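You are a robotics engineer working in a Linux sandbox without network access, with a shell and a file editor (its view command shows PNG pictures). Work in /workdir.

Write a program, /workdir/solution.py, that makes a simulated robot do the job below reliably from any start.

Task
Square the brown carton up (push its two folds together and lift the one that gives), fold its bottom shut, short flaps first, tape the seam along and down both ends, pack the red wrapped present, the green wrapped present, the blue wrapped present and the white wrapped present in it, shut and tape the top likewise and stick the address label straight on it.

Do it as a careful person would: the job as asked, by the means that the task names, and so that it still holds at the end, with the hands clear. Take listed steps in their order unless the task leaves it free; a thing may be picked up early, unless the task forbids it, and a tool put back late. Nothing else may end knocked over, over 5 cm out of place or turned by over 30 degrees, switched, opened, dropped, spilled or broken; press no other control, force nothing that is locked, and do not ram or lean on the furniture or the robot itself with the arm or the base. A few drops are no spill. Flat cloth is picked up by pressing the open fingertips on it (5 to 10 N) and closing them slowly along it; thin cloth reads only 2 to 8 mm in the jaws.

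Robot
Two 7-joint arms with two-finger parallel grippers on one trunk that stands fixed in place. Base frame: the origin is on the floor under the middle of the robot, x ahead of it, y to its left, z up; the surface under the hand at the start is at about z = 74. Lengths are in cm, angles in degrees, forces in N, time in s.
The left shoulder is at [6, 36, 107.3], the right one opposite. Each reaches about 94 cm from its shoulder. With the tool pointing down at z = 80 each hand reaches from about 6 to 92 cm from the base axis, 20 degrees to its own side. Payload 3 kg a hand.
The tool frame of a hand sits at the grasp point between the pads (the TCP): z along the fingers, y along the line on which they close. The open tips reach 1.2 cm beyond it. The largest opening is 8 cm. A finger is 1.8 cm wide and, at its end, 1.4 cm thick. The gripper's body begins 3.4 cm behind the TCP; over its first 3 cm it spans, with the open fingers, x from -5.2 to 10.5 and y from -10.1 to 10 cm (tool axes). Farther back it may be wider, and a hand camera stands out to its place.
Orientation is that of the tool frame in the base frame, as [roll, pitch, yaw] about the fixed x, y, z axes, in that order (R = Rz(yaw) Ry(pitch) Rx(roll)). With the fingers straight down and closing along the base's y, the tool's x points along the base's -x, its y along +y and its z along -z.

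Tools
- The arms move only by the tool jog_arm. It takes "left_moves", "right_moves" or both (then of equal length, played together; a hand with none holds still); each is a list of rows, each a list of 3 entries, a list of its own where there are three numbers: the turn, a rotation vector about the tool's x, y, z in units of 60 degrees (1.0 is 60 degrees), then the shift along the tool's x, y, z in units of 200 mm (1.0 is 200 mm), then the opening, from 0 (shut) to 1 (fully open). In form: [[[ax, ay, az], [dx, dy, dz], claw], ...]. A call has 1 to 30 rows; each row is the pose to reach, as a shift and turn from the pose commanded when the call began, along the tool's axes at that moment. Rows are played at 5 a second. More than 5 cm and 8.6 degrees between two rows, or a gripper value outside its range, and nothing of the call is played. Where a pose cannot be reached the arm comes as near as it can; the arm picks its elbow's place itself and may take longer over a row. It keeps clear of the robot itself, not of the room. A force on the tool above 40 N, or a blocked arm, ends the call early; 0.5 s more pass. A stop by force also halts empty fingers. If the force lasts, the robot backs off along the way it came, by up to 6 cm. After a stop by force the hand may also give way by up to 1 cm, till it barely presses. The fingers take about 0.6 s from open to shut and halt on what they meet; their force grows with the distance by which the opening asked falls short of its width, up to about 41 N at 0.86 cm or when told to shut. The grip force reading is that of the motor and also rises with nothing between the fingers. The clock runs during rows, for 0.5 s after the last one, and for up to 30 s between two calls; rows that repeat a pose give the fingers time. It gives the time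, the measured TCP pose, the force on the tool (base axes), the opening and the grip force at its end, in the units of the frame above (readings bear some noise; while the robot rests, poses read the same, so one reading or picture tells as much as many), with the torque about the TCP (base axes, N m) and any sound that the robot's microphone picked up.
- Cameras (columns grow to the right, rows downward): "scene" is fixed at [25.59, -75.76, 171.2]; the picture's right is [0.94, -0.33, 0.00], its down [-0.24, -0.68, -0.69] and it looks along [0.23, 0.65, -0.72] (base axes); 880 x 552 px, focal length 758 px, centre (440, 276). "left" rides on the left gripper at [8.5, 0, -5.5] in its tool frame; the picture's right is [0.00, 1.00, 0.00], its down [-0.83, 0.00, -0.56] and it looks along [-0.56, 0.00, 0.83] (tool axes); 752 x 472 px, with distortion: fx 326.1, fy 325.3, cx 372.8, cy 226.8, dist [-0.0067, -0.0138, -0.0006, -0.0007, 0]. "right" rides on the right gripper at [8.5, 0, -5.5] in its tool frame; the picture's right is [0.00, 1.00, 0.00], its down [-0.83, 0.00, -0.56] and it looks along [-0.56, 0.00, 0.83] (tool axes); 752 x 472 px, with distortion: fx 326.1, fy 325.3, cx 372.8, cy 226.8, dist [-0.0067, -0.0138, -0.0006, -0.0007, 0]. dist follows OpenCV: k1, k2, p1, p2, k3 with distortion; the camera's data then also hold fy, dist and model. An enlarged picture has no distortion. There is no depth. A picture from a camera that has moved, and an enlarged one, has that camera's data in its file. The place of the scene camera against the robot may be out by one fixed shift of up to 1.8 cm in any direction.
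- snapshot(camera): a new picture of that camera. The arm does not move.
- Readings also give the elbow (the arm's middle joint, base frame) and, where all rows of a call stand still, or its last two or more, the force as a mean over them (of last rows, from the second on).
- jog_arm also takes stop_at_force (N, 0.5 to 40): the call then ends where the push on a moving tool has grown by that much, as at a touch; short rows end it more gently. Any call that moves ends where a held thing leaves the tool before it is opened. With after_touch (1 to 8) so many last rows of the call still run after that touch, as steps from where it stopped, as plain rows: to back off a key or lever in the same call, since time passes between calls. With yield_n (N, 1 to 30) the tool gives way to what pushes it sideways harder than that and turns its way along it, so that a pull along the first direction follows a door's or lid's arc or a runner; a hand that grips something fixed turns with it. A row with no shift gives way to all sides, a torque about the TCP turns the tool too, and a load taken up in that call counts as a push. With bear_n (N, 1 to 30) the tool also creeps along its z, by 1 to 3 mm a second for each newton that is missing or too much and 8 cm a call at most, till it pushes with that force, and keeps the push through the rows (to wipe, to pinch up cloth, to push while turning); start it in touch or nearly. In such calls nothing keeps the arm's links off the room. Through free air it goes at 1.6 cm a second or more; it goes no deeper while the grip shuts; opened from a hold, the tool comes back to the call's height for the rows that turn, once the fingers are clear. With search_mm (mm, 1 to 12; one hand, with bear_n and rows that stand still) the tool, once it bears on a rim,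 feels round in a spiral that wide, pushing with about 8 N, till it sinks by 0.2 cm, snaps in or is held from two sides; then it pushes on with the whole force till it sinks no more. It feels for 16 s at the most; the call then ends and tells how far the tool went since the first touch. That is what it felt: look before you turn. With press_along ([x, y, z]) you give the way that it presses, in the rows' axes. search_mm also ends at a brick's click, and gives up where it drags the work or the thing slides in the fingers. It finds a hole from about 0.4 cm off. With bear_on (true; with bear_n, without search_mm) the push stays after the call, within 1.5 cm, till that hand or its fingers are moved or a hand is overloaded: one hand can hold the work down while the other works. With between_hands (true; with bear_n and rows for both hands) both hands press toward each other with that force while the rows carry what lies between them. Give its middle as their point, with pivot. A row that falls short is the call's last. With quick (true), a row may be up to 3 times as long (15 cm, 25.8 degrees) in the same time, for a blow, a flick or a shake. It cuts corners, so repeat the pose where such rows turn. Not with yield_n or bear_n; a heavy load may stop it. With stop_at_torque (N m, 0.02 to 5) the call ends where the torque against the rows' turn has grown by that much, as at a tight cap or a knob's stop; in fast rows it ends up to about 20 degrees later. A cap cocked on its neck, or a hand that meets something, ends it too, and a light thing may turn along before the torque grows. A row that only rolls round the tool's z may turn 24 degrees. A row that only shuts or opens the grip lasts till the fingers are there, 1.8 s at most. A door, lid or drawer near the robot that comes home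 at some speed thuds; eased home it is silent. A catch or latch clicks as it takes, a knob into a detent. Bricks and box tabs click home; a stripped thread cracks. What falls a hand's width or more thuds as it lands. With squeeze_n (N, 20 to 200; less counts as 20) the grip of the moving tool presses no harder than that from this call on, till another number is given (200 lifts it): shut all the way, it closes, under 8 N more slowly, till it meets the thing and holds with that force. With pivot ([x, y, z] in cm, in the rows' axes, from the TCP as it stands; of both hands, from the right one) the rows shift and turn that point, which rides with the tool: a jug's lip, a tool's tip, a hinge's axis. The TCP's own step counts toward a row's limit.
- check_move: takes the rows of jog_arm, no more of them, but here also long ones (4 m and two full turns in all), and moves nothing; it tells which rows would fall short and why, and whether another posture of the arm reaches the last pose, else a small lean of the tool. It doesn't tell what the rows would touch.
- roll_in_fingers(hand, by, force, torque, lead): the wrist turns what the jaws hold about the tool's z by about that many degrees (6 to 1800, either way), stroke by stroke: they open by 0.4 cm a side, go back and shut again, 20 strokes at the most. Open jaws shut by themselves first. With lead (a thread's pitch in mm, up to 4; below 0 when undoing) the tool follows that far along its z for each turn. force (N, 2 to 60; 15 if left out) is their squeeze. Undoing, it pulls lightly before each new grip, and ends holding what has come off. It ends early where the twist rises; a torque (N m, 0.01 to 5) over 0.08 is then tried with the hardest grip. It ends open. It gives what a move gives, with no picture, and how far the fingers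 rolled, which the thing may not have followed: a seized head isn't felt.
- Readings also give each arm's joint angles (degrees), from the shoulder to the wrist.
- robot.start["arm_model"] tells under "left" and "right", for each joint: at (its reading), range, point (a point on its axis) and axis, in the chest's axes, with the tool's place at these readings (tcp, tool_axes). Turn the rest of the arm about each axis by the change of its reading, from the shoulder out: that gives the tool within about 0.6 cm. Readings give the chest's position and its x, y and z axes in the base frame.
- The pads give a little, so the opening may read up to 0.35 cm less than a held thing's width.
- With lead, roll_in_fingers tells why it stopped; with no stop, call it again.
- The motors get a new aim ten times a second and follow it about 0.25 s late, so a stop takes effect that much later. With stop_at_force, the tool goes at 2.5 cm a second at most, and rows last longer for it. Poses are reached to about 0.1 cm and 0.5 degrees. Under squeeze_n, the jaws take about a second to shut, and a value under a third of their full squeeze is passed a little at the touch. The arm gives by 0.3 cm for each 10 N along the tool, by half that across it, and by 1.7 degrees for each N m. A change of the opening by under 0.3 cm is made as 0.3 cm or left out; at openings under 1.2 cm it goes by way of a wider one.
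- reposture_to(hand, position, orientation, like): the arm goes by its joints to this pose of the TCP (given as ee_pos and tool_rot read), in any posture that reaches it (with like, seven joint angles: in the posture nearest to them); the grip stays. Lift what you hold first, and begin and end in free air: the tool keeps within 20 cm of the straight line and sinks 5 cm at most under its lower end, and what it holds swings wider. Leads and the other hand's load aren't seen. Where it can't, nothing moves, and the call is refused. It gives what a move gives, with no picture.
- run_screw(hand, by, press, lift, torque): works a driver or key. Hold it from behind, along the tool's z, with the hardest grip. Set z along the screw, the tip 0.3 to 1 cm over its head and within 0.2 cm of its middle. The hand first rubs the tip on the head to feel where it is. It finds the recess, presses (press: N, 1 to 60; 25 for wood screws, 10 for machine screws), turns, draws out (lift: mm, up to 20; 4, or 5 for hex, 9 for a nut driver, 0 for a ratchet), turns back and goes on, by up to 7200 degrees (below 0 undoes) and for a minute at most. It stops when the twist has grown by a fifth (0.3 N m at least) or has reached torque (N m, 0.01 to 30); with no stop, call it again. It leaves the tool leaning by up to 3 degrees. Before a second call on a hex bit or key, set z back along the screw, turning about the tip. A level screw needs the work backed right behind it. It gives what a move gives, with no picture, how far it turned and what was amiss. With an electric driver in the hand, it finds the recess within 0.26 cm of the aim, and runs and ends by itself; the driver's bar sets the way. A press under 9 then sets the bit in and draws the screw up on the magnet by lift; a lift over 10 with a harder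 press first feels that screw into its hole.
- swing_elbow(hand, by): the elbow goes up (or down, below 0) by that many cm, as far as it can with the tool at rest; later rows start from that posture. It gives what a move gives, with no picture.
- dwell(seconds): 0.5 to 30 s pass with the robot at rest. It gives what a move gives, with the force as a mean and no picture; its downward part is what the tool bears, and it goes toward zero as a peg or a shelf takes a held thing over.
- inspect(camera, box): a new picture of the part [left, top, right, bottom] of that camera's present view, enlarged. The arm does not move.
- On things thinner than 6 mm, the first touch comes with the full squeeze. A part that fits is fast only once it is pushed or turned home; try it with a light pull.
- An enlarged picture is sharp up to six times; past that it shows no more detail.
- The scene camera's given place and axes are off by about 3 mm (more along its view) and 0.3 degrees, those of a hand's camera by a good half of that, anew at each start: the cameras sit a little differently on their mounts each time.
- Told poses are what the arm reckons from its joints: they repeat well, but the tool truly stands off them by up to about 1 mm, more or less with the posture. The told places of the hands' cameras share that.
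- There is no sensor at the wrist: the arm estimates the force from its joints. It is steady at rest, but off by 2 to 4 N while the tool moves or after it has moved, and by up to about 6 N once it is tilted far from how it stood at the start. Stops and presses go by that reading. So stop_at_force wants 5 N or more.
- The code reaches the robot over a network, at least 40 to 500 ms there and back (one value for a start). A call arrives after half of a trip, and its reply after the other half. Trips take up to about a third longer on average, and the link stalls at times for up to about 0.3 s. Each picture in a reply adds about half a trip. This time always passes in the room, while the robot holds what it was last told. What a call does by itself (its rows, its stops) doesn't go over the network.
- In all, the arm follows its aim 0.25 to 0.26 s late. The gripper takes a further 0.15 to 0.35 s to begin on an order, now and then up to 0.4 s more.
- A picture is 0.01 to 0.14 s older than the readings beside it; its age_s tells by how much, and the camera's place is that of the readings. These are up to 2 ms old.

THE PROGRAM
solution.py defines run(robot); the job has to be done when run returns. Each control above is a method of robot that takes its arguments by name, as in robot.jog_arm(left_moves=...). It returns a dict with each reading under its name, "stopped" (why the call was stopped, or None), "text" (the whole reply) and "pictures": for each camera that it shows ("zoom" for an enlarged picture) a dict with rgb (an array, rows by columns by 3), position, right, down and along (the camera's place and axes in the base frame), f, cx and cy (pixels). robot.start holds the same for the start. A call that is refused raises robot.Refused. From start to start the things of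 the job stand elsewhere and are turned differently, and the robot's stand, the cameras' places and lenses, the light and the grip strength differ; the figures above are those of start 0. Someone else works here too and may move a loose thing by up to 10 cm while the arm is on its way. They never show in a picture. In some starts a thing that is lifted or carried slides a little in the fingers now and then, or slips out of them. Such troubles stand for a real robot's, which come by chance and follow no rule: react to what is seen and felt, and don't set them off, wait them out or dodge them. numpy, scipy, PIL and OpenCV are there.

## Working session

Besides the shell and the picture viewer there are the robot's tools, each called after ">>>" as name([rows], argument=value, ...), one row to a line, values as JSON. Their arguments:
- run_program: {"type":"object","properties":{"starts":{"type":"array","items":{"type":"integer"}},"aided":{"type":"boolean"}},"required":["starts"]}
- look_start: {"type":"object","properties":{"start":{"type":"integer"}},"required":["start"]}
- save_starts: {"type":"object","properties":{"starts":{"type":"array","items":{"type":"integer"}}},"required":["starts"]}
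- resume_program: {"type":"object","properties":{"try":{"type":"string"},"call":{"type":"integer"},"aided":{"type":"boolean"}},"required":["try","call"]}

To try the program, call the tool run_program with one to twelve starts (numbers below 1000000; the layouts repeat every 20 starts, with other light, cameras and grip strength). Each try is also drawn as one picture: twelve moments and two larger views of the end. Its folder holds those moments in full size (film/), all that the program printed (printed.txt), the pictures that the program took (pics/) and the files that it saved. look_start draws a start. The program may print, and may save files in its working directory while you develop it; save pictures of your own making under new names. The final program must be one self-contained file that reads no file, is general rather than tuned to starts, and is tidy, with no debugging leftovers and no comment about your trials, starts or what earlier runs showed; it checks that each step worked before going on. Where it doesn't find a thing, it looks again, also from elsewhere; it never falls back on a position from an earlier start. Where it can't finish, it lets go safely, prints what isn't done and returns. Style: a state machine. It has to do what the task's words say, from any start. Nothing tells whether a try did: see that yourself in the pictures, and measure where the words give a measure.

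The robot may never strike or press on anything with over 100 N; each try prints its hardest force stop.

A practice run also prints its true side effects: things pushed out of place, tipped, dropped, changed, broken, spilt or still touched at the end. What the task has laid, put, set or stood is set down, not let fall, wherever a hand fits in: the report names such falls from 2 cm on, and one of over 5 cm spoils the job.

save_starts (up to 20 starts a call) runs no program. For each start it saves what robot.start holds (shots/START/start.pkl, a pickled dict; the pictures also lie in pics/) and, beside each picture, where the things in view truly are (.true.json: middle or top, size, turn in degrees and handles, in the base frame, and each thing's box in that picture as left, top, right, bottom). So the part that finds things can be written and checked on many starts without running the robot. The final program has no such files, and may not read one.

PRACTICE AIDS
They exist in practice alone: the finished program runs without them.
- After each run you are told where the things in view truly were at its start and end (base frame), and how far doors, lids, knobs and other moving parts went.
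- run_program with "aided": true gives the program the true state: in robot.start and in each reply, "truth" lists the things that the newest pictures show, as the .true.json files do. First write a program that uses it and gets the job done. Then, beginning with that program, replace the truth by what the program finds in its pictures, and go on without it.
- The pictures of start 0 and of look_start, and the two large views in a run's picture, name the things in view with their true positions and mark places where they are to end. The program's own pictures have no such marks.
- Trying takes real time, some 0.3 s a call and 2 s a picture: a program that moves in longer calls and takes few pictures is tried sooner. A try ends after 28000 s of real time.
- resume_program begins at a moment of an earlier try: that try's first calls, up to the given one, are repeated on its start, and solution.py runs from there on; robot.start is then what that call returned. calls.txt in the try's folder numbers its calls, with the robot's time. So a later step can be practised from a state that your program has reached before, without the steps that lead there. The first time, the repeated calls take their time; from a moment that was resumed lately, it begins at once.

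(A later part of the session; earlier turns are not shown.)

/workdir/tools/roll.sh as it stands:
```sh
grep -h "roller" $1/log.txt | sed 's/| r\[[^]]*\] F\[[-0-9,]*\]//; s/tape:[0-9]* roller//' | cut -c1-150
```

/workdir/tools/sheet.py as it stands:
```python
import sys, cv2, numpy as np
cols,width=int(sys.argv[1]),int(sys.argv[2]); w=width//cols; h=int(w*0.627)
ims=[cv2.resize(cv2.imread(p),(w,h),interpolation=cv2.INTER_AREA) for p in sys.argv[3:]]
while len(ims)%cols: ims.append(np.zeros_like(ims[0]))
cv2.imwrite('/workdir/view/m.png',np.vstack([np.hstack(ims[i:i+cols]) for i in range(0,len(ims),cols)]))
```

```bash
cd /workdir; bash tools/roll.sh runs/058_start3 | tail -n +4 | sed 's/q\[[-0-9,]*\]//; s/roll_on_[a-z]*:[0-9]*//' | cut -c1-125; cat runs/058_start3/brief.txt; python3 tools/sheet.py 2 1400 $(ls runs/058_start3/pics/*.png | tail -2)
```

```text
#90 t193  [13.22,0.02,-6.01]FK[1,1,-4]M[0.11,0.23,-0.03]  o2.2 g23 
#91 t197   [9.57,-0.11,0.11]FK[4,0,-6]M[0.19,-0.6,-0.19]  o2.56 g23  heard:rip, rip
#92 t202   [8.47,-0.08,0.48]FK[5,0,-6]M[0.16,-0.42,0.01]  o2.7 g23  heard:rip, rip
#93 t204   [12.61,0.07,-0.82]FK[1,-1,-5]M[0.17,0.02,-0.07]  o2.2 g23 
#94 t207  [10.06,0.16,2.05]FK[1,2,-1]M[0.4,0.34,-0.12]  o2.2 g23  heard:rip
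#95 t208   [10.1,0.17,1.99]FK[3,0,14]M[0.28,0.54,-0.08]  o2.2 g22 
#96 t208   [10.11,0.17,1.99]FK[2,1,10]M[0.34,0.47,-0.09]  o2.2 g23 
#97 t210   [8.05,0.25,1.95]FK[1,1,8]M[0.29,0.44,0.08]  o2.2 g23  heard:rip
#98 t212   [4.09,0.11,1.97]FK[3,1,7]M[0.33,0.42,0.29]  o2.2 g23  heard:rip, rip
#101 t220   [1.01,0.18,1.96]FK[1,0,5]M[0.34,0.15,0.05]  o2.2 g23  heard:rip
#102 t222   [-1.9,0.1,1.96]FK[1,1,4]M[0.28,0.2,-0.15]  o2.2 g23  heard:rip
#103 t225   [-5.7,0.08,1.91]FK[2,2,3]M[0.29,-0.06,0.19]  o2.2 g23  heard:rip, rip
#104 t227   [-8.63,0.06,1.82]FK[3,1,2]M[0.42,-0.32,0.3]  o2.2 g23  heard:rip
#107 t237  [-13.17,0.0,-0.74]FK[0,0,-4]M[0.18,0.63,0.12]  o2.2 g23  heard:rip
#108 t241   [-10.79,0.11,-2.41]FK[-8,1,-5]M[0.27,1.23,-0.06]  o2.63 g23  heard:rip, rip
#109 t247   [-10.38,0.12,-1.17]FK[-6,0,-6]M[0.13,1.2,0.07]  o2.81 g23  heard:rip, rip, rip
#110 t248   [-12.31,-0.03,-5.7]FK[2,-1,-6]M[0.12,0.58,0.2]  o2.81 g24 
#111 t250  [-11.94,-0.07,-5.76]FK[1,1,-6]M[0.25,0.4,0.09]  o2.63 g23 
#112 t252  [-11.97,0.04,-5.81]FK[0,1,-6]M[0.29,0.55,0.0]  o2.56 g23 
#113 t253  [-12.04,-0.12,-5.74]FK[-1,2,-6]M[0.23,0.56,-0.04]  o2.56 g23 
#114 t254  [-12.53,0.13,-5.68]FK[-9,0,1]M[0.11,0.73,-0.02]  o2.52 g24 
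#115 t255  [-12.66,0.2,-5.55]FK[-13,-1,7]M[0.12,0.79,-0.12]  o2.52 g23 
#116 t256  [-12.76,0.4,-5.28]FK[-15,0,14]M[0.1,0.92,0.0]  o2.59 g23 
#117 t257  [-12.67,0.61,-4.98]FK[-15,1,18]M[-0.03,0.8,-0.09]  o2.66 g23 
#118 t260  [-14.88,0.09,8.04]FK[2,1,-5]M[0.18,0.42,0.22]  o2.2 g23  heard:snap
#119 t262  tape:1317 | l[65.0,4.9,103.4] F[0,0,1] o5.11 g0  roller[-12.02,-18.06,7.93]FK[0,2,-6]M[0.25,0.46,0.1]  o2.2 g23 q[
>take_gun #78 t162 
>tape #86 t178 
#116 ['tape:1313'] r[-15,0,14]
#117 ['tape:1313'] r[-15,1,18]
>check_taped #119 t262 
 #127 carton [60.8,0.8,3.7] z91 sh4 L[92,91] S[91,89] m0.81 | err [0.2,0.3,0.0] -0.3 th88 [90,90,90,90]
#129 ['check_taped:11'] right hand out of reach, approached as far as the arm can:row 11 (row 11: the arm is stretched; short by 1.6 cm and 8.0 degrees)
>turn_over #130 t282 
END #130 t282 real335 elbow34/59 margin(14, 'rJ4#107') done3
```

View /workdir/view/m.png

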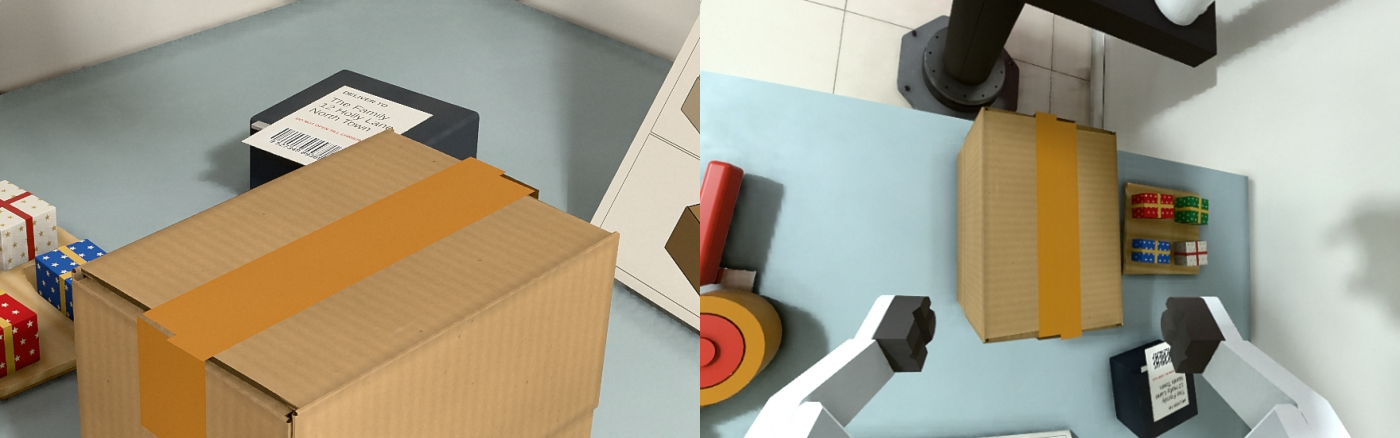

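```bash
cd /workdir; wc -l src/*.py; cat solution.py; cat dev/probe.py
```

```text
  130 src/p1_geom.py
  165 src/p2_vision.py
  189 src/p3_things.py
  103 src/p4_carton.py
  151 src/p5_poses.py
  103 src/p6_scene.py
  132 src/p7_arms.py
  556 src/p8_job.py
 1529 total
import sys; sys.path.insert(0,'/workdir/dev')
import probe, exp
def run(robot):
    probe.run(robot,stop=lambda name,job: name in('look_again','turn_over'))
"""Instrumentation around dev/main.py: log.txt (calls), brief.txt (states, estimates vs truth), look_N.pkl, state_N.pkl."""
import sys, glob, pickle, shutil, time, traceback, os, numpy as np
import main as M
from gap import armgap
from main import *
class S: state=''; n=0; t=0; truth={}; now={}; elbow=0; looks=[]; minm=(99,'')
LOG=open('log.txt','a'); BR=open('brief.txt','a')
def log(*a): print(*a,file=LOG,flush=True)
def brief(*a): print(*a,file=BR,flush=True); log('==',*a)
r1=lambda v,d=1: str(np.round(np.asarray(v,float),d).tolist()).replace(' ','')
ri=lambda v: str(np.round(np.asarray(v,float)).astype(int).tolist()).replace(' ','')
RANGE=np.array([[-164,164],[-99,99],[-164,164],[6,174],[-164,164],[-33,179],[-209,119]])
def key(t): return t['name']+(str(t['size'][0]) if t['name']=='wrapped present' else '')
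call0=Arms.call
def call(self,name,**k):
    S.n+=1; f=sys._getframe(1); where=[]
    while f:
        if isinstance(f.f_locals.get('self'),Job) and f.f_code.co_name not in('run','f'): where.append('%s:%d'%(f.f_code.co_name,f.f_lineno))
        f=f.f_back
    try: r=call0(self,name,**k)
    except Trouble as e: brief(f'#{S.n} REFUSED',where[:2],str(e)[:200]); raise
    S.t=r.get('t',S.t)
    if r.get('truth'): S.now={key(t):t for t in r['truth']}; S.truth.update(S.now)
    if name in('snapshot','inspect'): log(f'#{S.n} {name} {k.get("camera")}',' '.join(where[:2])); return r
    hands=[h for h in HANDS if h+'_moves' in k or k.get('hand')==h]
    extra=[str(r['stopped'])[:130]] if r.get('stopped') else []
    extra+=[k_+':'+str(v)[:120] for k_,v in r.items() if 'out of reach' in k_ or k_=='heard' and v]
    o=[f'#{S.n} t{S.t:.0f}',name[:3] if name!='jog_arm' else '',' '.join(where[:2])]
    for h in hands:
        if S.state=='tape' and h==RIGHT: o.append('roller'+r1(S.job.carton.frame.inv()@self.pose[h]@GUN_GRIP.inv()@GUN_ROLLER-LID*Z,2)+'FK'+ri(self.force[h]@S.job.carton.frame.R)+('B' if 'bear_n' in k else '')+'M'+r1(np.array(r['right_moment'])@S.job.carton.frame.R,2))
        o.append(f'| {h[0]}{r1(self.pose[h].p)} F{ri(self.force[h])} o{self.pose[h].opening} g{r[h+"_grasp_force"]:.0f} q{ri(self.joints[h])}')
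        m=np.minimum(self.joints[h]-RANGE[:,0],RANGE[:,1]-self.joints[h])
        if m.min()<S.minm[0]: S.minm=(round(m.min()),f'{h[0]}J{m.argmin()+1}#{S.n}')
    g=armgap(self.joints[LEFT],self.joints[RIGHT])
    if g[0]<2.5: extra.append('armgap %.1f %s'%g)
    S.elbow=max(S.elbow,r['left_elbow'][1]); log(*o,*extra)
    odd=[e for e in extra if 'as much as was asked' not in e and not set(e[6:].replace(',',' ').split())<={'rip','snap'}]
    big=[h[0]+ri(self.force[h]) for h in HANDS if np.linalg.norm(self.force[h])>19]
    if odd or big: brief(f'#{S.n}',where[:2],*odd,*big)
    return r
Arms.call=call
from gap import gap as handgap
rows0=Arms.rows
def rows(self,paths,step,turn):
    R=rows0(self,paths,step,turn); worst=(3,'')
    for row in R[::2]+R[-1:]:
        p={**self.aim,**row}
        if p[LEFT].gap(p[RIGHT])[0]<32: worst=min(worst,handgap(p[LEFT],p[RIGHT],worst[0]))
    if worst[0]<2.2 and 'fold_short' not in S.state: brief(f'#{S.n+1} gap',*worst)
    return R
Arms.rows=rows
look0=Arms.look
def look(self,hand,hidden=()):
    v=look0(self,hand,hidden); v.n=S.n
    pickle.dump(dict(hand=hand,pose=self.pose,hidden=list(hidden),colour=self.table_colour[hand],truth=S.now,position=v.position),open(f'look_{S.n}.pkl','wb'))
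    return v
Arms.look=look
def true_carton(T,like):
    try:
        f=vec(*T['brown carton']['centre']); yaw=T['brown carton']['yaw']; th=T['brown carton left wall']['now']
        b=vec(*T['brown carton back wall']['centre']); c=(f+b)/2
    except KeyError: return None
    return c,wrap(yaw-like,180)+like,th
def flaps(T,z):
    e='bottom' if z>88 else 'top'
    return ri([T.get(f'brown carton {w} {e} flap',{}).get('now',999) for w in('front','back','left','right')])
fit0=M.fit_carton
def fitc(views,guess):
    a,c,m=fit0(views,guess); c.match=m; S.last=c if not getattr(S,'last',None) or a>S.area else S.last; S.area=max(a,getattr(S,'area',-1e9)); return a,c,m
M.fit_carton=fitc
best0=M.best_carton
def best(views,guesses):
    S.last=None; S.area=-1e9; got=best0(views,guesses); c=S.last; m=c.match; p=c.params(); T=S.truth; tc=true_carton(T,p[2])
    o=[f' #{S.n} carton',r1(p[:3]),'z%.0f'%c.frame.p[2],'sh%.0f'%p[3],'L'+ri(p[4:6]),'S'+ri(p[6:]),'m%.2f'%m]
    if tc: o+=['| err',r1(c.frame.R.T@(c.frame.p-tc[0]-4.7*Z)),'%.1f'%(p[2]-tc[1]),'th%.0f'%tc[2],flaps(T,c.frame.p[2])]
    brief(*o); pickle.dump(dict(looks=[v.n for v in views],guesses=guesses,got=c,truth=dict(T)),open(f'fit_{S.n}.pkl','wb')); return got
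M.best_carton=best
def spy(name,truth):
    f0=getattr(M,name)
    def f(*a,**k):
        r=f0(*a,**k)
        try: e=truth(r,*a)
        except Exception as x: e=''
        if e is not None: brief(f' #{S.n}',name,a[1] if name=='find_present' else '','NONE' if r is None else (r1([*r.p[:2],r.yaw]) if isinstance(r,Pose) else r1(r)),e)
        return r
    setattr(M,name,f)
def off(r,k,turn=0,per=360,d=(0,0,0),quiet=True):
    t=S.truth[k]; c=level(*t['centre'][:2],t['yaw'])@vec(*d)
    if r is None: return 'true'+r1(t['centre'])+str(t['yaw'])+' tilt'+str(t.get('tilt'))
    e=[r.p[0]-c[0],r.p[1]-c[1],wrap(r.yaw-t['yaw']-turn,per)]
    return None if quiet and max(map(abs,e[:2]))<0.5 and abs(e[2])<2.5 else 'err'+r1(e)+' z%.1f'%t['centre'][2]
spy('find_flat_carton',lambda r,*a: off(r,'brown carton',d=(7.5,0,0),quiet=False))
spy('find_lying_carton',lambda r,*a: r1(S.truth['brown carton']['centre'])+str(S.truth['brown carton']['yaw'])+' th%.0f'%S.truth['brown carton left wall']['now'])
spy('find_gun',lambda r,*a: off(r,'red tape gun'))
spy('find_label',lambda r,*a: off(r,'address label',90))
spy('find_label_on_lid',lambda r,*a: off(r,'address label',90,180,quiet=False)+' tilt%d'%S.truth['address label']['tilt'])
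spy('find_present',lambda r,v,n,*a: off(r,'wrapped present%.1f'%PRESENTS[n][0],0,90 if n=='green' else 180))
def stowed(job):
    K=job.carton.frame.at_height(TABLE); o=[]
    for n,s in PRESENTS.items():
        t=S.truth.get('wrapped present%.1f'%s[0])
        if t and f'pack the {n} present' in job.done: o.append(n[0]+r1(K.inv()@vec(*t['centre']))+'t%d'%t['tilt'])
    return ' '.join(o)
STATES='survey slide_carton square stand_up fold_short_flaps fold_long_flaps hold_flaps_shut take_gun tape check_taped turn_over open_long_flaps pack raise_long_flaps take_label stick_label look_again'.split()
SOURCE=None
class Stop(BaseException): pass
def run(robot,stop=None,states=STATES,first=None):
    shutil.copy(M.__file__,'main_used.py'); job=S.job=Job(robot); state='survey'; t0=time.time()
    S.t=robot.start['t']
    if S.t>0.5:
        for f in sorted(glob.glob('/workdir/runs/*/state_*_*.pkl'),key=os.path.getmtime,reverse=True):
            if abs(float(f[:-4].split('_')[-1])-S.t)<1.5 and (not SOURCE or SOURCE in f):
                d=pickle.load(open(f,'rb'))
                if all(d['arms']['pose'][h].gap(job.arms.pose[h])[0]<0.3 for h in HANDS): break
        else: raise SystemExit('no saved state')
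        job.__dict__.update(d['job']); job.arms.__dict__.update(d['arms']); S.n=d['n']; S.truth=d['truth']; state=first or d['state']
    def wrap_state(name):
        f0=getattr(Job,name)
        def f(self):
            pickle.dump(dict(job={k:v for k,v in self.__dict__.items() if k!='arms'},arms={k:v for k,v in self.arms.__dict__.items() if k!='robot'},n=S.n,truth=S.truth,state=name),open('state_%d_%.1f.pkl'%(S.n,S.t),'wb'))
            brief(f'>{name} #{S.n} t{S.t:.0f}',stowed(self) if name in('raise_long_flaps','take_label') else '')
            S.state=name
            if stop and stop(name,self): raise Stop
            try: return f0(self)
            except Trouble as e: brief(f'TROUBLE #{S.n}',name,str(e)[:150]); raise
        f.__name__=name; setattr(Job,name,f)
    for name in states: wrap_state(name)
    try: job.run(getattr(job,state))
    except Stop: pass
    except Exception: brief(traceback.format_exc()[-900:]); raise
    finally: brief(f'END #{S.n} t{S.t:.0f} real{time.time()-t0:.0f} elbow{S.elbow:.0f}/{job.scene.left_end or 0:.0f} margin{S.minm} done{len(job.done)}')
```

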